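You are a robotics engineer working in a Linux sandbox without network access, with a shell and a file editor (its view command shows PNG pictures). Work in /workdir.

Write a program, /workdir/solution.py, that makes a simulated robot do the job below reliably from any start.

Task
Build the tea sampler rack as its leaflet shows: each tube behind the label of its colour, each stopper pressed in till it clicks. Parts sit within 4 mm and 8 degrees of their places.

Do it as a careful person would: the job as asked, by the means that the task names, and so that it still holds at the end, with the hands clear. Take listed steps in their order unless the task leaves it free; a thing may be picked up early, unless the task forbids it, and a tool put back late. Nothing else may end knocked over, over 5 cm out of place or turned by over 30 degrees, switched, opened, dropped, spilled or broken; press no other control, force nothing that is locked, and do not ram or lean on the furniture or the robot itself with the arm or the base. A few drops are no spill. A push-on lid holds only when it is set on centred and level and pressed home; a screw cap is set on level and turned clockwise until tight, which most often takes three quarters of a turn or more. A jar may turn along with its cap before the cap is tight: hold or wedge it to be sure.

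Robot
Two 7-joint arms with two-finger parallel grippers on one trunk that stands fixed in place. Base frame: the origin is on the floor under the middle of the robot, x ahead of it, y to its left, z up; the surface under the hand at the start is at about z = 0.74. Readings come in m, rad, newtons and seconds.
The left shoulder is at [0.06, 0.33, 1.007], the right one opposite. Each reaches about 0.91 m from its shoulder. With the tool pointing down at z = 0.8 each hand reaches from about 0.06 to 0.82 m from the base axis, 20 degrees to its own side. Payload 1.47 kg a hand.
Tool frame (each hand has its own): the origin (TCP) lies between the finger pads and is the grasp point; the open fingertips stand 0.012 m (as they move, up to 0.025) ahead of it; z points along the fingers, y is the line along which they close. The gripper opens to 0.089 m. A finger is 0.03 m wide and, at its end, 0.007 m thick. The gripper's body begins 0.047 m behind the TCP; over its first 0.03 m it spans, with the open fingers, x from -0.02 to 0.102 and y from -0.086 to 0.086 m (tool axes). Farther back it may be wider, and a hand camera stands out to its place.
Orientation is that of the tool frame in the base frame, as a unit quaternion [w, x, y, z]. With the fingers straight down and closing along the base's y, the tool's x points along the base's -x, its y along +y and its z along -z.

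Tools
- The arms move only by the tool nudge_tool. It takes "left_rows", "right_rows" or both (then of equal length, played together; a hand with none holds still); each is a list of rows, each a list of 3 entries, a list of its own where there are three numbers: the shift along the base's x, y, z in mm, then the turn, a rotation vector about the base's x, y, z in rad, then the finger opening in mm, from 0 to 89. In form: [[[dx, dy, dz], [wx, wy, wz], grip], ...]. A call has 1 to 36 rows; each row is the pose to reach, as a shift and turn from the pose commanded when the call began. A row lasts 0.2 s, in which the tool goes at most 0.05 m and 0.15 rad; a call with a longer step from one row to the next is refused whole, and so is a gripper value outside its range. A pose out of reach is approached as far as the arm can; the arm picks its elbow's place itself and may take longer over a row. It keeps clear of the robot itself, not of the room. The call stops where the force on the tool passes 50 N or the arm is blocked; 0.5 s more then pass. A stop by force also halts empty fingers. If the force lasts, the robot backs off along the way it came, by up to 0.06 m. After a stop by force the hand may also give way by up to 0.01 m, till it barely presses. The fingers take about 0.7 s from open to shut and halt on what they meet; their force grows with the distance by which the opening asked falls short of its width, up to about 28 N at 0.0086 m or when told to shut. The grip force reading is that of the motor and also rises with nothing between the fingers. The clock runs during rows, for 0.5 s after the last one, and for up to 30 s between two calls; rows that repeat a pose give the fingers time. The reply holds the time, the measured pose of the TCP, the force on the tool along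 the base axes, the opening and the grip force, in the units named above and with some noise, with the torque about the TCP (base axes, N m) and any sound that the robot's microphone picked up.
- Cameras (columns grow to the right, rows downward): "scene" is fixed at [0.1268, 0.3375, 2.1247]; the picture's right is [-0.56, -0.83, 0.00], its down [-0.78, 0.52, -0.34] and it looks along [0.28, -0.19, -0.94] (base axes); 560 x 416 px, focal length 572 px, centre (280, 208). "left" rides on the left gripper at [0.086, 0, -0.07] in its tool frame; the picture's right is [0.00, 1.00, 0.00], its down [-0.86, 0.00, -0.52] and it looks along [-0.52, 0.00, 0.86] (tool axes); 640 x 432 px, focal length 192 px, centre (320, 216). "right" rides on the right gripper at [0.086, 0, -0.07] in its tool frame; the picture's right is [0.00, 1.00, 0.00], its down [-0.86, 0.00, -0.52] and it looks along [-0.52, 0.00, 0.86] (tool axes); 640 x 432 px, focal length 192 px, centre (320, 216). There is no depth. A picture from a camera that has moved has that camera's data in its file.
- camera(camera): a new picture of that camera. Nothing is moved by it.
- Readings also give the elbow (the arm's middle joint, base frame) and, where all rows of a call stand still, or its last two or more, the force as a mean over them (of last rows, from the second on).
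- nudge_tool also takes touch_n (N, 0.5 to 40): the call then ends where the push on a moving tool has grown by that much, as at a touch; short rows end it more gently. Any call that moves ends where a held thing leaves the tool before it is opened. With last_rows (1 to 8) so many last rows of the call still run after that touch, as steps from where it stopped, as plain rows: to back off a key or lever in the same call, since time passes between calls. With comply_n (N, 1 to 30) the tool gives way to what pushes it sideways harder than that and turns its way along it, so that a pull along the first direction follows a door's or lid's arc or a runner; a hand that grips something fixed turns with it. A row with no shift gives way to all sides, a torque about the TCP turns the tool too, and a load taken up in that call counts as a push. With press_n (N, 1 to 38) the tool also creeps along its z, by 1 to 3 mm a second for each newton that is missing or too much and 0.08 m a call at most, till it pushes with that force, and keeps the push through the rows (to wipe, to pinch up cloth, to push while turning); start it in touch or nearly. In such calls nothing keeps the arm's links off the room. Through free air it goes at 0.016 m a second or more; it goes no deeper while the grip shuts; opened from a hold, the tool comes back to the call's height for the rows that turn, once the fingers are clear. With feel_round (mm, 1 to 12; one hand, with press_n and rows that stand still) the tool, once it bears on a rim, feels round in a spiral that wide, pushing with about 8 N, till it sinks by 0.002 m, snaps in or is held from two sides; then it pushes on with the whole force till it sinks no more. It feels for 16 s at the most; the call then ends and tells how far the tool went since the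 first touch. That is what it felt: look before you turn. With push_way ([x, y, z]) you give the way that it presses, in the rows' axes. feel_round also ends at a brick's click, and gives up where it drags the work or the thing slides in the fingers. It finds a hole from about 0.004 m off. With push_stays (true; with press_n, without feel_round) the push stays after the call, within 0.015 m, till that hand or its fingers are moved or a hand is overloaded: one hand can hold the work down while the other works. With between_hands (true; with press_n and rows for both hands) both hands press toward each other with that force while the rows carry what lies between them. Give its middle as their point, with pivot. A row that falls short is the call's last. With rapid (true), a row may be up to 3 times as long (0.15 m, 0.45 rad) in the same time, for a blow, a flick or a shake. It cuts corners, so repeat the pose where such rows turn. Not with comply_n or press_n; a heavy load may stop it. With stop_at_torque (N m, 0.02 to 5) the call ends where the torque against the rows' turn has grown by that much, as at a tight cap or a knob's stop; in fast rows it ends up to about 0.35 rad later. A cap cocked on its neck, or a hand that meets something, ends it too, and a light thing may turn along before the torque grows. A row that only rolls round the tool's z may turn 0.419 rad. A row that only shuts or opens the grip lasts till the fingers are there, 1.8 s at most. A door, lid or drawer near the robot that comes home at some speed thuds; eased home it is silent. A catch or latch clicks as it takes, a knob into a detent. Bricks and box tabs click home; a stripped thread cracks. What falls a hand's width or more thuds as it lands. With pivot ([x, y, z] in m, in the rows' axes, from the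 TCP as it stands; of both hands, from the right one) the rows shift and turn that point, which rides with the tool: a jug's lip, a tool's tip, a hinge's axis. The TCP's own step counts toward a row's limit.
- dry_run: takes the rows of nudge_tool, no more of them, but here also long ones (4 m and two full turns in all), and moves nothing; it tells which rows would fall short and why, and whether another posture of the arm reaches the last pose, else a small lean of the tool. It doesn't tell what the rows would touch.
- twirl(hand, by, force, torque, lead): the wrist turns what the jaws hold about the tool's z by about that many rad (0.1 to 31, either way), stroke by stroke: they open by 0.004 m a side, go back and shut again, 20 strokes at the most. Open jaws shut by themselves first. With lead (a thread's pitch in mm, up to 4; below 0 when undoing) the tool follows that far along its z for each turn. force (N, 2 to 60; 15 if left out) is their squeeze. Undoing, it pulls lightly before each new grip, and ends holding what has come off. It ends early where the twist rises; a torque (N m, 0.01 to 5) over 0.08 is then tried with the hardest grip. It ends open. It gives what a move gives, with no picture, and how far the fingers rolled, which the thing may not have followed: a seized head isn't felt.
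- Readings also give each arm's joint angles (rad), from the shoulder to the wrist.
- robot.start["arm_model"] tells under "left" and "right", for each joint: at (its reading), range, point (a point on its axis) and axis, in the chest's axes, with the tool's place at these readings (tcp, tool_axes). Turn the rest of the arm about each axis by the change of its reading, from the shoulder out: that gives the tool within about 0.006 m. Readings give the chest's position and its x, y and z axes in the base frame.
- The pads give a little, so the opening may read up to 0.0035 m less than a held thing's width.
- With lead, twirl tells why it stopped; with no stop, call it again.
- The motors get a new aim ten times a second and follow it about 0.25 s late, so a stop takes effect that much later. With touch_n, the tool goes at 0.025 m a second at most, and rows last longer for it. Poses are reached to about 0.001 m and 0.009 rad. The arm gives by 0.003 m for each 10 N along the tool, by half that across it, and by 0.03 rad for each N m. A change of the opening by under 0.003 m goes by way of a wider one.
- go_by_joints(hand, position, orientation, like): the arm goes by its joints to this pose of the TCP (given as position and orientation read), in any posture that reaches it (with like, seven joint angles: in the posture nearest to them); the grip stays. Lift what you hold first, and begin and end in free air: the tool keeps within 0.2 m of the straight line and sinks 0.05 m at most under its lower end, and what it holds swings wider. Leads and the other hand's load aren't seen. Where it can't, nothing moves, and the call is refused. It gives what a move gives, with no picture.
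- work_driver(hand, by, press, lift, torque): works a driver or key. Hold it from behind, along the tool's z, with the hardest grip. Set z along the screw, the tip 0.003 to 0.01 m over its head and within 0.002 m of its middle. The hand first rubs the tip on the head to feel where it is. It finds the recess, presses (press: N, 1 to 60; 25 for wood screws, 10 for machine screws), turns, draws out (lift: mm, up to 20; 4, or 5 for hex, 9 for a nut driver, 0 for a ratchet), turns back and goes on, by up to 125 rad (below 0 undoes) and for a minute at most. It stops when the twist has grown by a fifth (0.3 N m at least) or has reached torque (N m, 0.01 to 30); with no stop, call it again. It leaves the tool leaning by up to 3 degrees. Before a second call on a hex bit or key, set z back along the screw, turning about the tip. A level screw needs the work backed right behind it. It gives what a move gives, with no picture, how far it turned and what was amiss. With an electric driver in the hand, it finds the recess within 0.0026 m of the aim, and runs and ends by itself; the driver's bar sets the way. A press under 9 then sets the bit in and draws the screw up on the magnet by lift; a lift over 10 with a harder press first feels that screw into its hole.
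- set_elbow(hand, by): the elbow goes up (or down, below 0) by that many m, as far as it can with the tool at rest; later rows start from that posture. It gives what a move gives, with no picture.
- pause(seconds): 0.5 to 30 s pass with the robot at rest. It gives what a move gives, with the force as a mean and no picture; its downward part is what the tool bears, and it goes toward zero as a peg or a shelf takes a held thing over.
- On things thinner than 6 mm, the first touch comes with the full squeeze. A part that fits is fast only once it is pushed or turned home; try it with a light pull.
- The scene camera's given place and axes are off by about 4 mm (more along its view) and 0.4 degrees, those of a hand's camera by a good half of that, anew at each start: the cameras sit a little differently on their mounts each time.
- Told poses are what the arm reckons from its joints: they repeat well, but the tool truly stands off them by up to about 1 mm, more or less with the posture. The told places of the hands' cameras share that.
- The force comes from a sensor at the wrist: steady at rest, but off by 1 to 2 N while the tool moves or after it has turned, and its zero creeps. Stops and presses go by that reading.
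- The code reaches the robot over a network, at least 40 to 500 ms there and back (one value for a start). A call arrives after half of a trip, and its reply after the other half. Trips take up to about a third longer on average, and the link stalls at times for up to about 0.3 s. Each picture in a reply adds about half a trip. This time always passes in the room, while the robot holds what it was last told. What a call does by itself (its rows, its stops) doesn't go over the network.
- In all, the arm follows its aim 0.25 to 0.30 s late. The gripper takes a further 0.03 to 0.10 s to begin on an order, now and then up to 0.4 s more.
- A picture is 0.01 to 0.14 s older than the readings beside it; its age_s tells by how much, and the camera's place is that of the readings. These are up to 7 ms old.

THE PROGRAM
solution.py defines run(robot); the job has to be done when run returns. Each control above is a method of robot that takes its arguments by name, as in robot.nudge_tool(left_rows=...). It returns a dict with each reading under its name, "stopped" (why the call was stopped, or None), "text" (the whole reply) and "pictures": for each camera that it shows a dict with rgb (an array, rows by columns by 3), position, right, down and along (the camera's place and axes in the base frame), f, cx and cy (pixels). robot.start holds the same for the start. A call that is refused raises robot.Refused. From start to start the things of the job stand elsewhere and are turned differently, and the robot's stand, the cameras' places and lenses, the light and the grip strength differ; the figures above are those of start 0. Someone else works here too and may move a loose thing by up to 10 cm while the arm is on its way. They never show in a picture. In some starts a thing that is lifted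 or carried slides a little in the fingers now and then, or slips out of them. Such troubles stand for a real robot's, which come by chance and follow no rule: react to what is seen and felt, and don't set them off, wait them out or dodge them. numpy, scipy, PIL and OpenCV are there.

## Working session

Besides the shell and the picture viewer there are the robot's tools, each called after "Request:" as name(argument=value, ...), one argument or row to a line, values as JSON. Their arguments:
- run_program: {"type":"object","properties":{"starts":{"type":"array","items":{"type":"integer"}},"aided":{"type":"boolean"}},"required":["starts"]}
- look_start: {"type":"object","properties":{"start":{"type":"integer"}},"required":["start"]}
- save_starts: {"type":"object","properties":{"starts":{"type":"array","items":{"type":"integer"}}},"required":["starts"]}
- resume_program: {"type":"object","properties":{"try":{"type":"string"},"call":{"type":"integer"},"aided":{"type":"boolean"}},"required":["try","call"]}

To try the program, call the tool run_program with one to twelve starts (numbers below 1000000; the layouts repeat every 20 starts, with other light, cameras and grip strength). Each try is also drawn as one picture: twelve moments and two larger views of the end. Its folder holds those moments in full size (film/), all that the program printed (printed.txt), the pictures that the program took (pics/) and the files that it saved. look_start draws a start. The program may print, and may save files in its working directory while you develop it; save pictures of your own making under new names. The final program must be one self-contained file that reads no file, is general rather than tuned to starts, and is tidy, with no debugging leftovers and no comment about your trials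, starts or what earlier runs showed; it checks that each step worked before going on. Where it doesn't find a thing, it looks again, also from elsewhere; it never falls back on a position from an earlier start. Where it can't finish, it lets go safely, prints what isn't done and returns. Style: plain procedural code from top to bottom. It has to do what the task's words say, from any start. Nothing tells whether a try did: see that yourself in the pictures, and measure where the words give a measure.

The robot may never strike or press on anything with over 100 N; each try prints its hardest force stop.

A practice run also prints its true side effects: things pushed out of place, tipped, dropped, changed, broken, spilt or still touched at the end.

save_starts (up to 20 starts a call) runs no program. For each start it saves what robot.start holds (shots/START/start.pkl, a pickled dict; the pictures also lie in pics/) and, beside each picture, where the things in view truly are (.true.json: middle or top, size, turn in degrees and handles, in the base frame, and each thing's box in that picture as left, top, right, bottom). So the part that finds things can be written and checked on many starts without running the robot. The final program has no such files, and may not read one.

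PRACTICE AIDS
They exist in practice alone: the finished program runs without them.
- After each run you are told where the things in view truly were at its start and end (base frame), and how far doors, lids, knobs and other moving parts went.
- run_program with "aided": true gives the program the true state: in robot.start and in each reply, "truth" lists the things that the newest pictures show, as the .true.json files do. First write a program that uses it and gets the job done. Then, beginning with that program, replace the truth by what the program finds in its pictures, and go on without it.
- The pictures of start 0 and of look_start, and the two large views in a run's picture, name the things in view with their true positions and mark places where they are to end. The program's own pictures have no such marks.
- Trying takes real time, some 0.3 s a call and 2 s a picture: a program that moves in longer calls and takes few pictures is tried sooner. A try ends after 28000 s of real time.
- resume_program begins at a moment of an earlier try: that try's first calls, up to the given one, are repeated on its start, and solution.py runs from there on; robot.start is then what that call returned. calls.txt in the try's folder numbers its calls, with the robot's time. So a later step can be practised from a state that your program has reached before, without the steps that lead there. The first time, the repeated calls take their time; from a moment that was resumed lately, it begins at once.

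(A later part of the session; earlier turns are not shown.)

View /workdir/tmp/m.png

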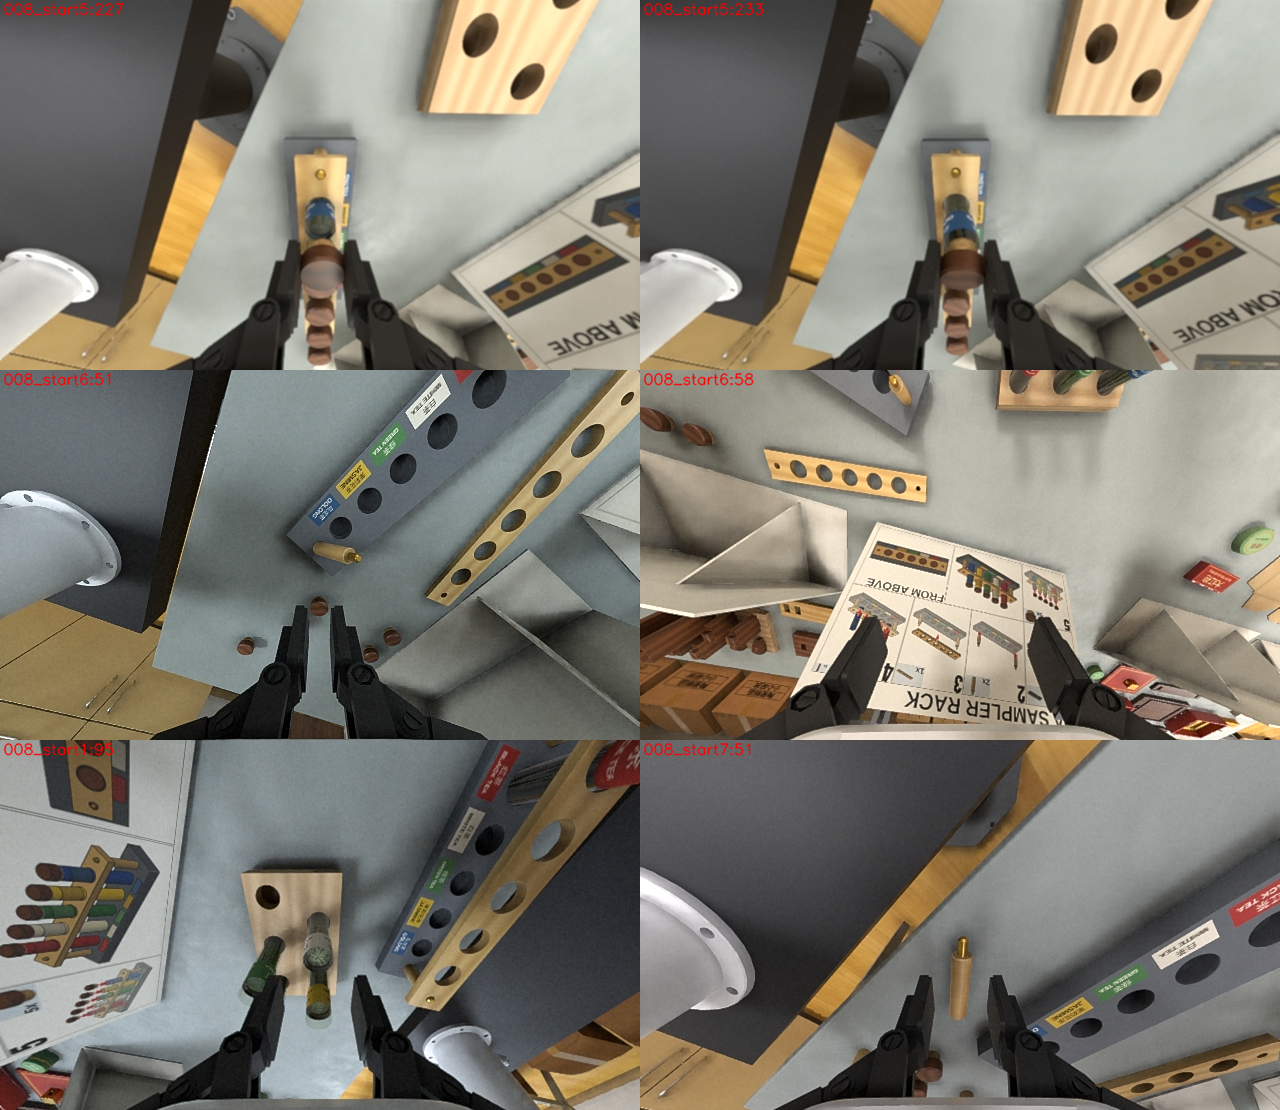

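```bash
cd /workdir/dev; wc -l *.py; cat p0_head.py p1_motion.py
```

```text
   33 base.py
   37 c1.py
    9 calls.py
   24 data.py
   55 gather.py
   49 log.py
   13 m1.py
   19 m2.py
   12 mont.py
   46 off.py
   45 p0_head.py
  108 p1_motion.py
  400 p2_vision.py
  150 p3_plan.py
  371 p4_task.py
    7 show.py
   11 slides.py
   23 t1.py
   22 t2.py
   10 t3.py
   20 t4.py
   12 t5.py
   14 t6.py
   18 t7.py
    7 t8.py
   18 t9.py
   25 vis.py
 1558 total
"""Builds the tea sampler rack: posts, rail, tubes and stoppers, in the leaflet's order."""
import cv2
import numpy as np
from scipy.optimize import least_squares, linear_sum_assignment
from scipy.spatial.transform import Rotation

TABLE = 0.74
UP = np.array([0.0, 0.0, 1.0])
SIDE = {"left": 1, "right": -1}
OTHER = {"left": "right", "right": "left"}
SHOULDER = {"left": np.array([0.06, 0.33, 1.007]), "right": np.array([0.06, -0.33, 1.007])}

# The kit, in metres. A part's origin is the middle of its underside.
SOCKETS = [(x, 0.0) for x in (-0.084, -0.042, 0.0, 0.042, 0.084)]
POST_HOLES = [(-0.1185, 0.0), (0.1185, 0.0)]
BLOCK_HOLES = [(0.06, 0.028), (0.03, -0.028), (0.0, 0.028), (-0.03, -0.028), (-0.06, 0.028)]
LABEL_OFFSET = -0.029
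SIZE = {"foot": (0.270, 0.080, 0.022), "rail": (0.264, 0.042, 0.010), "block": (0.170, 0.106, 0.028),
        "post": (0.016, 0.016, 0.078), "stopper": (0.028, 0.028, 0.024), "tube": (0.025, 0.025, 0.115)}
HOLES = {"foot": [(*at, 0.01325) for at in SOCKETS] + [(*at, 0.0085) for at in POST_HOLES],
         "rail": [(*at, 0.0135) for at in SOCKETS] + [(*at, 0.0046) for at in POST_HOLES],
         "block": []}
# Round parts as cylinders of (from, to, radius).
ROUND = {"post": [(0.001, 0.063, 0.008), (0.063, 0.076, 0.004)],
         "stopper": [(0.002, 0.012, 0.010), (0.012, 0.0225, 0.0138)],
         "tube": [(0.0, 0.115, 0.0125)]}
BAND = (0.075, 0.105)
IN_BLOCK = 0.006
# The grasp point and the seat in the rack, as heights over the part's underside and over the table.
GRASP = {"post": 0.060, "rail": 0.026, "tube": 0.106, "stopper": 0.032}
SEAT = {"post": 0.008, "rail": 0.072, "tube": 0.008, "stopper": 0.1125}
# How far a part goes in from where it first meets the rack.
DEPTH = {"post": 0.014, "rail": 0.014, "tube": 0.074, "stopper": 0.011}
# Colours as the logarithms of red to green and of green to blue.
COLOURS = {"red": (0.8, 0.08), "cream": (0.07, 0.05), "green": (-0.27, 0.37), "yellow": (0.22, 0.92),
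           "blue": (-0.27, -0.25)}
CRUISE = TABLE + 0.15
WORK_AREA = ((0.12, -0.62), (0.84, 0.62))

state = {}


class Trouble(Exception):
    """A step did not work out and has to be begun again."""


# ---------------------------------------------------------------- geometry

def heading(yaw):
    return np.array([np.cos(yaw), np.sin(yaw), 0.0])


def at_height(point, z):
    return np.array([point[0], point[1], z])


def wrap(angle, period=2 * np.pi):
    return (angle + period / 2) % period - period / 2


def tool_axes(yaw, lean=0.0):
    """Fingers down, camera looking along yaw; a positive lean lifts the camera's side."""
    return Rotation.from_euler("ZY", [yaw, np.pi + lean]).as_matrix()


def fingertip(opening):
    """How far the fingertips stand ahead of the grasp point."""
    return np.sqrt(0.055 ** 2 - (opening / 2 - 0.009) ** 2) - 0.030


def bearing(hand, point):
    away = point - SHOULDER[hand]
    return np.arctan2(away[1], away[0])


def wrist_turn(hand, point, yaw):
    """The last joint's turn from its stop, where the camera faces the shoulder."""
    return SIDE[hand] * (yaw - bearing(hand, point))


def longest_reach(z):
    return np.sqrt(0.635 ** 2 - (z + 0.247 - SHOULDER["left"][2]) ** 2) + 0.076


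def spare_reach(hand, point):
    return longest_reach(point[2]) - np.hypot(*(point - SHOULDER[hand])[:2])


def within_reach(hand, point, spare=0.02):
    short = max(0.0, spare - spare_reach(hand, point))
    return point - short * heading(bearing(hand, point))


# ---------------------------------------------------------------- moving

def tool_pose(hand):
    reply = state["reply"]
    w, x, y, z = reply[hand + "_orientation"]
    return np.array(reply[hand + "_position"]), Rotation.from_quat([x, y, z, w]).as_matrix()


def opening(hand):
    return state["reply"][hand + "_opening"]


def start_arms(robot):
    state["reply"] = robot.start
    state["aim"] = {}
    for hand in SIDE:
        point, axes = tool_pose(hand)
        yaw = np.arctan2(-axes[1, 0], -axes[0, 0])
        turn = robot.start[hand + "_joint angles"][6] + np.pi
        yaw += 2 * np.pi * SIDE[hand] * round((turn - wrist_turn(hand, point, yaw)) / (2 * np.pi))
        state["aim"][hand] = {"point": point, "axes": axes, "yaw": yaw, "lean": 0.0, "grip": opening(hand)}


def send(robot, hand, poses, **options):
    """One call through poses of (point, yaw, lean); keeps track of the commanded pose."""
    aim = state["aim"][hand]
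    rows = []
    for point, yaw, lean in poses:
        turn = Rotation.from_matrix(tool_axes(yaw, lean) @ aim["axes"].T).as_rotvec()
        rows.append([(1000 * (point - aim["point"])).tolist(), turn.tolist(), float(1000 * aim["grip"])])
    reply = state["reply"] = robot.nudge_tool(**{hand + "_rows": rows}, **options)
    point, axes = tool_pose(hand)
    lag = [np.linalg.norm(point - p) + 0.1 * np.linalg.norm(axes - tool_axes(y, l)) for p, y, l in poses]
    goal, yaw, lean = poses[int(np.argmin(lag)) if reply["stopped"] else -1]
    aim.update(point=goal, axes=tool_axes(yaw, lean), yaw=yaw, lean=lean)
    if "row's line" in (reply["stopped"] or ""):
        aim["point"] = at_height(goal, point[2]) if np.hypot(*(point - goal)[:2]) < 0.003 else point
    elif reply["stopped"]:
        aim.update(point=point, axes=axes)
    return reply


def travel(robot, hand, stations, step=0.04, **options):
    """Goes in straight lines through stations of (point, yaw, lean), slowing down at each."""
    aim = state["aim"][hand]
    last = (aim["point"], aim["yaw"], aim["lean"])
    poses = []
    for station in stations:
        shift, turn, tilt = station[0] - last[0], station[1] - last[1], station[2] - last[2]
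        count = int(np.ceil(max(np.linalg.norm(shift) / step, np.hypot(turn, tilt) / 0.135, 1)))
        shares = np.cumsum([0.5] + [1] * (count - 1) + [0.5]) / count
        poses += [(last[0] + s * shift, last[1] + s * turn, last[2] + s * tilt) for s in shares]
        last = station
    while poses:
        count = sum(abs(yaw - aim["yaw"]) < 2.9 for _, yaw, _ in poses[:36])
        reply = send(robot, hand, poses[:count], **options)
        if reply["stopped"]:
            break
        poses = poses[count:]
    return reply
```

```bash
cd /workdir/dev; cat p2_vision.py
```

```text
# ---------------------------------------------------------------- pictures

def project(view, points):
    seen = (points - view["position"]) @ view["axes"]
    return view["centre"] + view["f"] * seen[..., :2] / np.maximum(seen[..., 2:], 1e-3)


def pixels_at(view, channel, spots):
    """A channel's values at these pixels; NaN outside the picture and where it is blanked out."""
    flat = np.nan_to_num(spots, nan=-9).astype(np.float32).reshape(-1, 2)
    rows = np.resize(np.vstack([flat, [[0, 0]]]).astype(np.float32), (len(flat) // 1024 + 1, 1024, 2))
    values, mask = (cv2.remap(view[name], rows, None, cv2.INTER_LINEAR, borderValue=np.nan) for name in (channel, "mask"))
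    return (values * mask).ravel()[:len(flat)].reshape(spots.shape[:-1])


def sample(view, channel, points):
    return pixels_at(view, channel, project(view, points))


def place_camera(view, correction):
    position, axes = view["told"]
    view["position"] = position + axes @ correction[:3]
    view["axes"] = axes @ Rotation.from_rotvec(correction[3:]).as_matrix()


def blank_out(view, points):
    if ((points - view["position"]) @ view["axes"][:, 2]).min() > 0.005:
        hull = cv2.convexHull(np.round(np.clip(project(view, points), -5000, 5000)).astype(np.int32))
        cv2.fillConvexPoly(view["mask"], hull, np.nan)


def hide_gripper(view, hand):
    point, axes = tool_pose(hand)
    half, tip = opening(hand) / 2, fingertip(opening(hand))
    pad = [(half - 0.001, tip + 0.002), (half + 0.010, tip + 0.002), (half - 0.001, tip - 0.048), (half + 0.016, tip - 0.04)]
    link = [(half, tip - 0.04), (half + 0.02, tip - 0.04), (half + 0.046, -0.047), (half + 0.046, -0.065), (0.0, -0.065)]
    for side in (1, -1):
        for shape in (pad, link):
            blank_out(view, point + np.array([(x, side * y, z) for y, z in shape for x in (-0.017, 0.017)]) @ axes.T)
    view["mask"][355:] = np.nan


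def plane_grid(low, high, z, step):
    x, y = np.meshgrid(np.arange(low[0], high[0], step), np.arange(low[1], high[1], step))
    return np.stack([x, y, np.full_like(x, z)], -1)


def develop(picture, hand):
    """A view: the camera's place and the picture in colours that make the table plain white."""
    axes = np.column_stack([picture["right"], picture["down"], picture["along"]])
    view = {"told": (np.array(picture["position"]), axes), "f": picture["f"],
            "centre": np.array([picture["cx"], picture["cy"]]) - 0.5}
    place_camera(view, state["correction"][hand])
    rgb = picture["rgb"].astype(np.float32) + 1
    view["mask"] = np.ones(rgb.shape[:2], np.float32)
    hide_gripper(view, hand)
    spots = plane_grid((0.25, -0.45), (0.6, 0.45), TABLE, 0.008).reshape(-1, 3)
    table = np.stack([sample({**view, "raw": channel}, "raw", spots) for channel in cv2.split(rgb)], -1)
    table = table[~np.isnan(table[:, 0])]
    if hand not in state["white"]:
        state["white"][hand] = np.median(table / table[:, 1:2], axis=0)
    table = table / state["white"][hand]
    plain = table[np.ptp(table, axis=1) < 0.08 * table[:, 1], 1]
    rgb /= state["white"][hand] * (np.percentile(plain, 60) if len(plain) > 50 else np.median(rgb))
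    red, green, blue = cv2.split(rgb ** 2.2)  # blur shifts no edge in linear light
    view.update(rgb=rgb, light=green, pale=2 * red - blue, warm=rgb[..., 0] - rgb[..., 2])
    red, green, blue = cv2.split(cv2.GaussianBlur(rgb, (3, 3), 0.7))
    view["wood"] = np.clip(((red - blue) / (red + blue + 0.1) - 0.06) / 0.09, 0, 1)
    view["walnut"] = view["wood"] * np.clip((1.0 - green) / 0.2, 0, 1) * np.clip(((red - 2 * green + blue) / (green + 0.1) + 0.04) / 0.1, 0, 1)
    view["beech"] = view["wood"] - view["walnut"]
    view["shade"] = -np.log(np.clip(green, 0.3, 1.3))
    view["vivid"] = np.minimum(2 * (abs(red - green) + abs(green - blue)) / (red + green + blue), 1)
    for name, (to_green, to_blue) in COLOURS.items():
        miss = (np.log(red / green) - to_green) ** 2 + (np.log(green / blue) - to_blue) ** 2
        view[name] = np.exp(-miss / (0.02 + 0.1 * (to_green ** 2 + to_blue ** 2)))
    view["cream"] *= np.clip((green - 0.7) / 0.4, 0, 1)
    return view


def look(robot, hand):
    return develop(robot.camera(camera=hand)["pictures"][hand], hand)


# ---------------------------------------------------------------- shapes of the parts

def unit(vectors):
    return vectors / (np.linalg.norm(vectors, axis=-1, keepdims=True) + 1e-12)


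def dot(a, b):
    return np.sum(a * b, axis=-1, keepdims=True)


def make_part(kind, origin, yaw=0.0, tilt=0.0):
    return {"kind": kind, "origin": np.array(origin), "axes": Rotation.from_euler("ZY", [yaw, tilt]).as_matrix()}


def on_part(part, x, y, z=0.0):
    return part["origin"] + np.stack(np.broadcast_arrays(x, y, z), -1) @ part["axes"].T


def yaw_of(part):
    return np.arctan2(part["axes"][1, 0], part["axes"][0, 0])


def crosses(eye, points, origin, axis, cylinder):
    """Where along each line of sight (0 at the eye, 1 at its point) it enters the cylinder; inf if it misses."""
    low, high, radius = cylinder
    start, sight = eye - origin, points - eye
    level, climb = dot(start, axis), dot(sight, axis) + 1e-12
    start, sight = start - level * axis, sight - climb * axis
    nearest = -dot(start, sight) / (dot(sight, sight) + 1e-12)
    miss = start + nearest * sight
    inside = radius ** 2 - dot(miss, miss)
    half = np.sqrt(np.maximum(inside, 0) / (dot(sight, sight) + 1e-12))
    ends = (low - level) / climb, (high - level) / climb
    enter, leave = np.maximum(nearest - half, np.minimum(*ends)), np.minimum(nearest + half, np.maximum(*ends))
    return np.where((inside > 0) & (enter < leave), enter, np.inf)[..., 0]


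def round_outline(eye, origin, axis, cylinders, spacing):
    """Points on the silhouette of round parts and their outward normals; NaN where one cylinder covers another."""
    origin, axis = origin[..., None, :], axis[..., None, :]
    level = dot(eye - origin, axis)
    toward = eye - origin - level * axis
    front = unit(toward)
    aside = np.cross(axis, front)
    points, normals = [], []
    for cylinder in cylinders:
        low, high, radius = cylinder
        graze = np.arccos(np.minimum(radius / np.sqrt(dot(toward, toward) + 1e-12), 1))
        arc = np.linspace(-0.85, 0.85, int(2.7 * radius / spacing) + 2)[:, None]
        run = np.linspace(low + 0.002, high - 0.002, int((high - low) / spacing) + 1)[:, None]
        strokes = [(np.where(faces_eye, np.pi + arc * (np.pi - graze), arc * graze), height, False)
                   for height, faces_eye in ((low, level < low), (high, level > high))]
        strokes += [(side * graze, run, True) for side in (1, -1)]
        for angle, height, straight in strokes:
            outward = np.cos(angle) * front + np.sin(angle) * aside
            spot = origin + height * axis + radius * outward
            normal = unit(np.cross(axis if straight else np.cross(axis, outward), spot - eye))
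            normal = normal * np.sign(dot(normal, spot - origin - (low + high) / 2 * axis))
            for other in cylinders:
                if other is not cylinder:
                    covered = np.isfinite(crosses(eye, spot + 0.001 * normal, origin, axis, other))
                    normal = np.where(covered[..., None], np.nan, normal)
            points.append(spot)
            normals.append(normal)
    return np.concatenate(points, -2), np.concatenate(normals, -2)


def slab_outline(eye, part):
    """Points on the rims of a flat part's upper face and their normals, which point off that face."""
    length, width, height = SIZE[part["kind"]]
    spots, offs = [], []
    for x, y, radius in HOLES[part["kind"]]:
        for angle in np.linspace(0, 2 * np.pi, int(radius / 0.0006), endpoint=False):
            spots.append(np.array([x, y, height]) + radius * heading(angle))
            offs.append(-heading(angle))
    if part["kind"] != "foot":
        for side in (1, -1):
            for x in np.arange(0.005 - length / 2, length / 2 - 0.004, 0.005):
                spots.append((x, side * width / 2, height))
                offs.append((0, side, 0))
            for y in np.arange(0.004 - width / 2, width / 2 - 0.003, 0.003):
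                spots.append((side * length / 2, y, height))
                offs.append((side, 0, 0))
    points, off = on_part(part, *np.transpose(spots)), np.array(offs) @ part["axes"].T
    normals = unit(np.cross(np.cross(part["axes"][:, 2], off), points - eye))
    return points, normals * np.sign(dot(normals, off))


def outline(view, part):
    if part["kind"] in HOLES:
        return slab_outline(view["position"], part)
    return round_outline(view["position"], part["origin"], part["axes"][:, 2], ROUND[part["kind"]], 0.002)


def corners(part, margin=0.0):
    """Points whose hull holds the part."""
    length, width, height = SIZE[part["kind"]]
    if part["kind"] in HOLES:
        rim = [(a * (length / 2 + margin), b * (width / 2 + margin)) for a in (1, -1) for b in (1, -1)]
    else:
        rim = [(width / 2 + margin) * heading(angle)[:2] for angle in np.arange(12) * np.pi / 6]
    return on_part(part, *np.transpose([(x, y, z) for x, y in rim for z in (-margin, height + margin)]))


def without(view, parts, above=TABLE):
    """The view with everything blanked out that these parts, from that height up, may hide."""
    view = {**view, "mask": view["mask"].copy()}
    for part in parts:
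        points = corners(part, 0.002)
        if points[:, 2].max() > above + 0.003:
            points[:, 2] = np.maximum(points[:, 2], above)
            blank_out(view, points)
    return view


# ---------------------------------------------------------------- fitting a part to the edges in pictures

EDGE_CHANNEL = {"foot": "light", "rail": "pale", "block": "pale", "post": "warm", "stopper": "warm"}


def find_edges(view, part, reach):
    """Outline points (in the part's frame), the edge pixels found for them, their normals, and how many were sought."""
    points, normals = outline(view, part)
    spots, across = project(view, points), unit(normals @ view["axes"][:, :2])
    pixels = max(reach * view["f"] / np.linalg.norm(points - view["position"], axis=1).mean(), 1.5)
    steps = np.arange(-np.ceil(pixels) - 2, np.ceil(pixels) + 2.1, 0.5)
    profile = pixels_at(view, EDGE_CHANNEL[part["kind"]], spots[:, None] + steps[:, None] * across[:, None])
    usable = ~np.isnan(profile).any(axis=1)
    if usable.sum() < 8:
        return np.zeros((0, 3)), np.zeros((0, 2)), np.zeros((0, 2)), 0
    profile, points, spots, across = profile[usable], points[usable], spots[usable], across[usable]
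    fall = profile[:, :-3] + profile[:, 1:-2] - profile[:, 2:-1] - profile[:, 3:]
    middles = steps[:-3] + 0.75
    best = np.argmax((fall * np.exp(-0.3 * (middles / pixels) ** 2))[:, 1:-1], axis=1) + 1
    before, peak, after = (fall[np.arange(len(fall)), best + k] for k in (-1, 0, 1))
    offset = middles[best] + 0.25 * np.clip((after - before) / (2 * peak - before - after + 1e-9), -1, 1)
    clear = peak > max(0.02, 0.15 * np.median(peak))
    local = (points - part["origin"]) @ part["axes"]
    return local[clear], (spots + offset[:, None] * across)[clear], across[clear], usable.sum()


def shifted(part, change):
    """The part moved by change[:3] and turned about its origin by change[3:]."""
    return {**part, "origin": part["origin"] + change[:3], "axes": Rotation.from_rotvec(change[3:]).as_matrix() @ part["axes"]}


def edge_misfit(view, part, edges):
    local, spots, across, _ = edges
    return dot(project(view, on_part(part, *local.T)) - spots, across)[:, 0]


def fit(views, part, freedoms=None, reaches=(0.005, 0.003, 0.0015)):
    """Moves the part onto its edges; tells how many of them were in sight and what share of those agree."""
    if freedoms is None:
        freedoms = np.eye(6)[[0, 1, 5] if part["kind"] in HOLES else [0, 1]]
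    for reach in reaches:
        found = [find_edges(view, part, reach) for view in views]
        sought = sum(edges[3] for edges in found)
        if sought < 12:
            return {**part, "sought": sought, "agree": 0.0}

        def misfit(amounts):
            moved = shifted(part, amounts @ freedoms)
            return np.concatenate([edge_misfit(view, moved, edges) for view, edges in zip(views, found)])

        result = least_squares(lambda amounts: np.append(misfit(amounts), 30 * amounts), np.zeros(len(freedoms)),
                               loss="cauchy", f_scale=max(0.5, 300 * reach), x_scale=0.001, max_nfev=12)
        slack = 0.5 + 0.0006 * views[0]["f"] / np.linalg.norm(part["origin"] - views[0]["position"])
        agree = np.sum(np.abs(misfit(result.x)) < slack) / sought
        part = shifted(part, result.x @ freedoms)
    return {**part, "sought": sought, "agree": agree}


def calibrate(hand, views, foot):
    """Finds how the camera sits on its mount from views of the foot out of different directions."""
    spread = np.array([0.002] * 3 + [0.004] * 3)
    freedoms = np.eye(6)[[0, 1, 5]]
    for reach in (0.004, 0.002):
        found = [find_edges(view, fit([view], foot), reach) for view in views]

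        def misfit(amounts):
            for view in views:
                place_camera(view, amounts[:6])
            moved = shifted(foot, amounts[6:] @ freedoms)
            errors = [edge_misfit(view, moved, edges) for view, edges in zip(views, found)]
            return np.concatenate(errors + [np.tile(0.3 * amounts[:6] / spread, 20)])

        start = np.append(state["correction"][hand], np.zeros(3))
        amounts = least_squares(misfit, start, loss="soft_l1", f_scale=0.5, x_scale=0.001).x
        misfit(amounts)
        state["correction"][hand] = amounts[:6]
        foot = shifted(foot, amounts[6:] @ freedoms)
    return foot


# ---------------------------------------------------------------- finding parts anywhere on the table

def mean_seen(values, axis=0):
    seen = ~np.isnan(values)
    return np.where(seen, values, 0).sum(axis) / np.maximum(seen.sum(axis), 1)


def peaks(scores, places, apart, least, most):
    """Indices of the best scores whose places lie apart."""
    chosen = []
    for index in np.argsort(-scores):
        if scores[index] < least or len(chosen) == most:
            break
        if all(np.linalg.norm(places[index] - places[other]) > apart for other in chosen):
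            chosen.append(index)
    return chosen


def slab_pattern(kind, x, y):
    """Regions of a flat part's upper face, each with the channel that shows it and a weight."""
    length, width, _ = SIZE[kind]
    outside = np.maximum(abs(x) - length / 2, abs(y) - width / 2)
    from_hole = np.min([np.hypot(x - a, y - b) - r for a, b, r in HOLES[kind]] + [np.ones_like(x)], axis=0)
    if kind == "foot":
        labels = np.any([(abs(x - a) < 0.015) & (abs(y - LABEL_OFFSET) < 0.007) for a, _ in SOCKETS], axis=0)
        plain = (outside < -0.002) & (from_hole > 0.002) & (y > -0.018)
        return [("shade", from_hole < -0.002, 1), ("shade", plain, -1), ("wood", plain, -1), ("vivid", labels, 1), ("vivid", plain, -1)]
    regions = [("wood", (outside < -0.002) & (from_hole > 0.002), 1), ("wood", (outside > 0.008) & (outside < 0.025), -1.5)]
    if kind == "rail":
        regions += [("shade", (outside < -0.002) & (from_hole > 0.002), -0.6), ("shade", from_hole < -0.003, 0.6)]
    return regions


def scan_for_slab(views, kind, z=TABLE):
    """Likely poses of a flat part, the best first."""
    step = 0.003
    grid = plane_grid(*WORK_AREA, z + SIZE[kind][2], step)
    y, x = step * np.mgrid[-52:53, -52:53]
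    channels = {name for name, _, _ in slab_pattern(kind, x, y)}
    maps = {name: mean_seen(np.array([sample(view, name, grid) for view in views])).astype(np.float32) for name in channels}
    best, best_yaw = np.full(grid.shape[:2], -np.inf), np.zeros(grid.shape[:2])
    for yaw in np.arange(0, 2 * np.pi if kind == "foot" else np.pi, 0.05):
        regions = slab_pattern(kind, x * np.cos(yaw) + y * np.sin(yaw), y * np.cos(yaw) - x * np.sin(yaw))
        score = sum(cv2.filter2D(maps[name], -1, sum(w * mask / mask.sum() for n, mask, w in regions if n == name).astype(np.float32))
                    for name in channels)
        best_yaw[score > best] = yaw
        best = np.maximum(best, score)
    places = grid.reshape(-1, 3)
    return [{**make_part(kind, at_height(places[i], z), best_yaw.flat[i]), "score": best.flat[i]}
            for i in peaks(best.ravel(), places, 0.015, 0.2, 8)]


ROUND_CHANNEL = {"post": "beech", "stopper": "walnut"}


def round_score(views, kind, origins, axes):
    """How well round parts at these poses fill their outlines with their colour, and nothing beyond."""
    scores, weights = [], []
    for view in views:
        points, normals = round_outline(view["position"], origins, axes, ROUND[kind], 0.008)
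        margin = 0.001 + np.linalg.norm(points - view["position"], axis=-1, keepdims=True) * 1.2 / view["f"]
        channel = ROUND_CHANNEL[kind]
        contrast = sample(view, channel, points - np.minimum(margin, 0.003) * normals) - sample(view, channel, points + 1.3 * margin * normals)
        scores.append(np.maximum(mean_seen(contrast, -1), 0) ** 2)
        weights.append(np.mean(~np.isnan(contrast), -1))
    return np.sum(np.multiply(scores, weights), 0) / np.maximum(np.sum(weights, 0), 0.4)


def scan_for_upright(views, kind, area=WORK_AREA):
    """Likely places of round parts that stand on the table, the best first."""
    origins = plane_grid(*area, TABLE, 0.0025).reshape(-1, 3)
    middles = origins + 0.6 * ROUND[kind][-1][1] * UP
    origins = origins[mean_seen(np.array([sample(view, ROUND_CHANNEL[kind], middles) for view in views])) > 0.6]
    scores = round_score(views, kind, origins, UP)
    return [{**make_part(kind, origins[i]), "score": scores[i]} for i in peaks(scores, origins, 0.02, 0.2, 12)]


def band_votes(views, tube, others):
    """How much the tube's band looks like each of the colours."""
    totals, weight = np.zeros(len(COLOURS)), 0.1
    for view in views:
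        middle = on_part(tube, 0, 0, np.mean(BAND))
        toward = (view["position"] - middle) @ tube["axes"]
        nearer = [other for other in others if np.linalg.norm(other["origin"] - view["position"]) < np.linalg.norm(tube["origin"] - view["position"])]
        angle, height = np.meshgrid(np.arctan2(toward[1], toward[0]) + np.linspace(-1, 1, 7), np.linspace(BAND[0] + 0.004, BAND[1] - 0.004, 5))
        points = on_part(tube, 0.0125 * np.cos(angle), 0.0125 * np.sin(angle), height)
        open_view = without(view, nearer, middle[2] - 0.015)
        votes = np.array([sample(open_view, name, points).ravel() for name in COLOURS])
        share = np.mean(~np.isnan(votes)) * min(3 * np.hypot(*unit(toward)[:2]), 1) ** 2
        totals, weight = totals + share * mean_seen(votes, 1), weight + share
    return totals / weight


def tube_in(block, hole):
    return {**make_part("tube", on_part(block, *hole, IN_BLOCK), yaw_of(block)), "hole": hole}


def find_block(views):
    """The block, and those tubes that stand in it, each with its colour."""
    best = (0.0, None, [])
    for guess in scan_for_slab(views, "block"):
        for turn in (0, np.pi):
            block = make_part("block", guess["origin"], yaw_of(guess) + turn)
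            tubes = [tube_in(block, hole) for hole in BLOCK_HOLES]
            block = fit([without(view, tubes, TABLE + SIZE["block"][2]) for view in views], block, reaches=(0.01, 0.005, 0.002))
            tubes = [tube_in(block, hole) for hole in BLOCK_HOLES]
            votes = np.array([band_votes(views, tube, tubes) for tube in tubes])
            pairs = list(zip(*linear_sum_assignment(-votes)))
            score = block["agree"] + guess["score"] + 2 * np.mean([votes[pair] for pair in pairs])
            if score > best[0]:
                best = (score, block, [{**tubes[i], "colour": list(COLOURS)[k], "vote": votes[i, k]} for i, k in pairs if votes[i, k] > 0.15])
    return best[1:]


def read_labels(views, foot):
    """The colour of the label in front of each socket."""
    x, y = np.meshgrid(np.linspace(-0.015, 0.015, 11), LABEL_OFFSET + np.linspace(-0.006, 0.006, 5))
    votes = [[mean_seen(np.ravel([sample(view, name, on_part(foot, at + x, y, SIZE["foot"][2])) for view in views]))
              for name in COLOURS] for at, _ in SOCKETS]
    return [list(COLOURS)[k] for k in linear_sum_assignment(-np.array(votes))[1]]
```

```bash
cd /workdir/dev; cat p3_plan.py
```

```text
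# ---------------------------------------------------------------- what stands where

def seat_of(kind, slot):
    return make_part(kind, on_part(state["foot"], *slot, SEAT[kind]), yaw_of(state["foot"]))


def rack_parts():
    return [state["foot"]] + [seat_of(kind, slot) for kind, slot in state["built"]]


def all_but(part):
    return rack_parts() + [other for other in state["loose"] if other is not part]


def held_parts(hand):
    """What this hand holds, in the base frame: a list of one part or none."""
    if state["held"] is None or state["held"]["hand"] != hand:
        return []
    point, axes = tool_pose(hand)
    return [{**state["held"], "origin": point + axes @ state["held"]["origin"], "axes": axes @ state["held"]["axes"]}]


# ---------------------------------------------------------------- keeping clear of things

def hand_points(width):
    """Points on the hand's hull, in the tool frame."""
    half, tip = width / 2, fingertip(width)
    finger = [(half, tip), (half + 0.007, tip), (half + 0.009, tip - 0.02), (half + 0.014, tip - 0.04),
              (half + 0.028, -0.035), (half + 0.042, -0.05)]
    points = [(x, side * y, z) for y, z in finger for x in (-0.015, 0.0, 0.015) for side in (1, -1)]
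    points += [(x, y, -0.047) for x in np.linspace(-0.036, 0.036, 5) for y in np.linspace(-0.045, 0.045, 6)]
    points += [(x, y, z) for x in (0.055, 0.08, 0.105) for y in (-0.015, 0.015) for z in (-0.06, -0.095)]
    points += [0.056 * heading(angle) + z * UP for angle in np.arange(12) * np.pi / 6 for z in (-0.09, -0.16, -0.23)]
    return np.array(points)


def distance_to(part, points):
    size = np.array(SIZE[part["kind"]])
    local = abs((points - on_part(part, 0, 0, size[2] / 2)) @ part["axes"])
    if part["kind"] in ROUND:
        local, size = np.stack([np.hypot(local[..., 0], local[..., 1]), local[..., 2]], -1), size[1:]
    gaps = local - size / 2
    return np.linalg.norm(np.maximum(gaps, 0), axis=-1) + np.minimum(gaps.max(-1), 0)


def distance_to_leaflet(points):
    """The leaflet stands somewhere behind the parts and leans back."""
    face = state["back"] + 0.25 * (points[..., 2] - TABLE)
    return np.maximum(face - points[..., 0], points[..., 2] - TABLE - 0.27)


def hull_at(hand, pose, width=None):
    """Points on the hand and on what it holds, at a pose of (point, yaw, lean)."""
    points = hand_points(state["aim"][hand]["grip"] if width is None else width)
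    if held_parts(hand):
        points = np.vstack([hand_points(SIZE[state["held"]["kind"]][1]), corners(state["held"])])
    return pose[0] + points @ tool_axes(*pose[1:]).T


def room_at(pose, width, parts):
    """The gap between the hand at this pose and the parts, the leaflet or the robot's shoulders."""
    points = pose[0] + hand_points(width) @ tool_axes(*pose[1:]).T
    gaps = [distance_to(part, points) for part in parts] + [distance_to_leaflet(points)]
    gaps += [np.hypot(*(points - shoulder).T[:2]) - 0.1 for shoulder in SHOULDER.values()]
    return np.min(gaps)


def strain(hand, pose):
    """How awkward this pose is for the arm; above 10 where it is out of reach."""
    point, yaw, lean = pose
    upright = point - 0.247 * (tool_axes(yaw, lean)[:, 2] + UP)
    spare, turn = spare_reach(hand, upright), wrist_turn(hand, upright, yaw)
    cost = 0.04 * (turn - 1.5) ** 2 + max(0, 0.9 - turn) + 4 * max(0, 0.1 - spare)
    cost += 2 * abs(np.hypot(*(upright - SHOULDER[hand])[:2]) - 0.35)
    cost += sum(np.linalg.norm(point - p) < 0.12 and abs(yaw - y) < 0.5 for h, p, y in state["awkward"] if h == hand)
    return cost + (0 if spare > 0.004 and 0.25 < turn < 5.9 else 10 + abs(spare))


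def best_pose(hand, poses, width, parts, rise):
    """Of these poses the one that leaves the most room and is easy to reach, also from above; and its cost."""
    costs = []
    for pose in poses:
        cost = max(strain(hand, pose), strain(hand, (pose[0] + rise * UP, *pose[1:])))
        costs.append(cost + 100 * max(0, 0.015 - room_at(pose, width, parts)) if cost < 10 else cost + 10)
    return poses[int(np.argmin(costs))], min(costs)


def yaws_along(yaw, step):
    return yaw + step * np.arange(-round(2.6 * np.pi / step), round(2.6 * np.pi / step))


def lift_elbow(robot, hand):
    joints = state["reply"][hand + "_joint angles"]
    if abs(joints[2]) > 0.6:
        before = tool_pose(hand)[0]  #D
        state["reply"] = robot.set_elbow(hand=hand, by=0.15)
        note("elbow", hand, joints, "->", state["reply"][hand + "_joint angles"], np.round(1000 * (tool_pose(hand)[0] - before), 1))  #D


def check_move(hand, reply):
    """Raises Trouble unless the hand is where it was sent, with its load."""
    aim = state["aim"][hand]
    if held_parts(hand) and opening(hand) < SIZE[state["held"]["kind"]][1] - 0.005:
        kind, state["held"] = state["held"]["kind"], None
        raise Trouble(f"the {kind} slipped out of the fingers")
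    if reply["stopped"]:
        raise Trouble(f"the {hand} hand was stopped: {reply['stopped']}")
    point, axes = tool_pose(hand)
    if np.linalg.norm(point - aim["point"]) > 0.006 or np.linalg.norm(axes - aim["axes"]) > 0.06:
        state["awkward"].append((hand, aim["point"], aim["yaw"]))
        aim.update(point=point, axes=axes)
        raise Trouble(f"the {hand} hand fell short of its goal")


def go_over(robot, hand, point, yaw, lean=0.0):
    """Goes to a pose by way of a height that clears every part, swinging round away from the leaflet."""
    aim = state["aim"][hand]
    start, goal = (aim["point"], aim["yaw"], aim["lean"]), (point, yaw, lean)
    if np.hypot(*(point - start[0])[:2]) < 0.015 and abs(yaw - start[1]) + abs(lean - start[2]) < 0.15:
        return check_move(hand, travel(robot, hand, [goal], step=0.005, touch_n=6))
    shares = np.linspace(0, 1, 25)
    below = max(-hull_at(hand, (np.zeros(3), 0.0, start[2] + s * (lean - start[2])))[:, 2].min() for s in shares)
    ends = [(at_height(p, max(p[2], CRUISE + below)), y, l) for p, y, l in (start, goal)]
    for pull in np.arange(0, 0.2, 0.02):
        farthest = max(p[0] for p, _, _ in ends) - pull
        first, last = [(within_reach(hand, np.minimum(p, [farthest, np.inf, np.inf]), 0.008), y, l) for p, y, l in ends]
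        gaps = [distance_to_leaflet(hull_at(hand, [a + s * (b - a) for a, b in zip(first, last)])).min() for s in shares]
        if min(gaps) > 0.01:
            break
    stations = [(within_reach(hand, ends[0][0], 0.008), *start[1:]), first, last, (within_reach(hand, ends[1][0], 0.008), yaw, lean)]
    stations = [b for a, b in zip([start] + stations, stations) if np.linalg.norm(a[0] - b[0]) + abs(a[1] - b[1]) + abs(a[2] - b[2]) > 0.004]
    if stations:
        check_move(hand, travel(robot, hand, stations, step=0.03 if held_parts(hand) else 0.04))
    if np.linalg.norm(aim["point"] - point) + abs(aim["yaw"] - yaw) + abs(aim["lean"] - lean) > 0.0005:
        check_move(hand, travel(robot, hand, [goal], step=0.005, touch_n=6))


def park(robot, hand):
    point = np.array([0.36, SIDE[hand] * 0.42, 1.06])
    if np.linalg.norm(state["aim"][hand]["point"] - point) > 0.01:
        go_over(robot, hand, point, bearing(hand, point) + SIDE[hand] * 0.9)
        lift_elbow(robot, hand)


def set_grip(robot, hand, width):
    aim = state["aim"][hand]
    aim["grip"] = width
    send(robot, hand, [(aim["point"], aim["yaw"], aim["lean"])])
```

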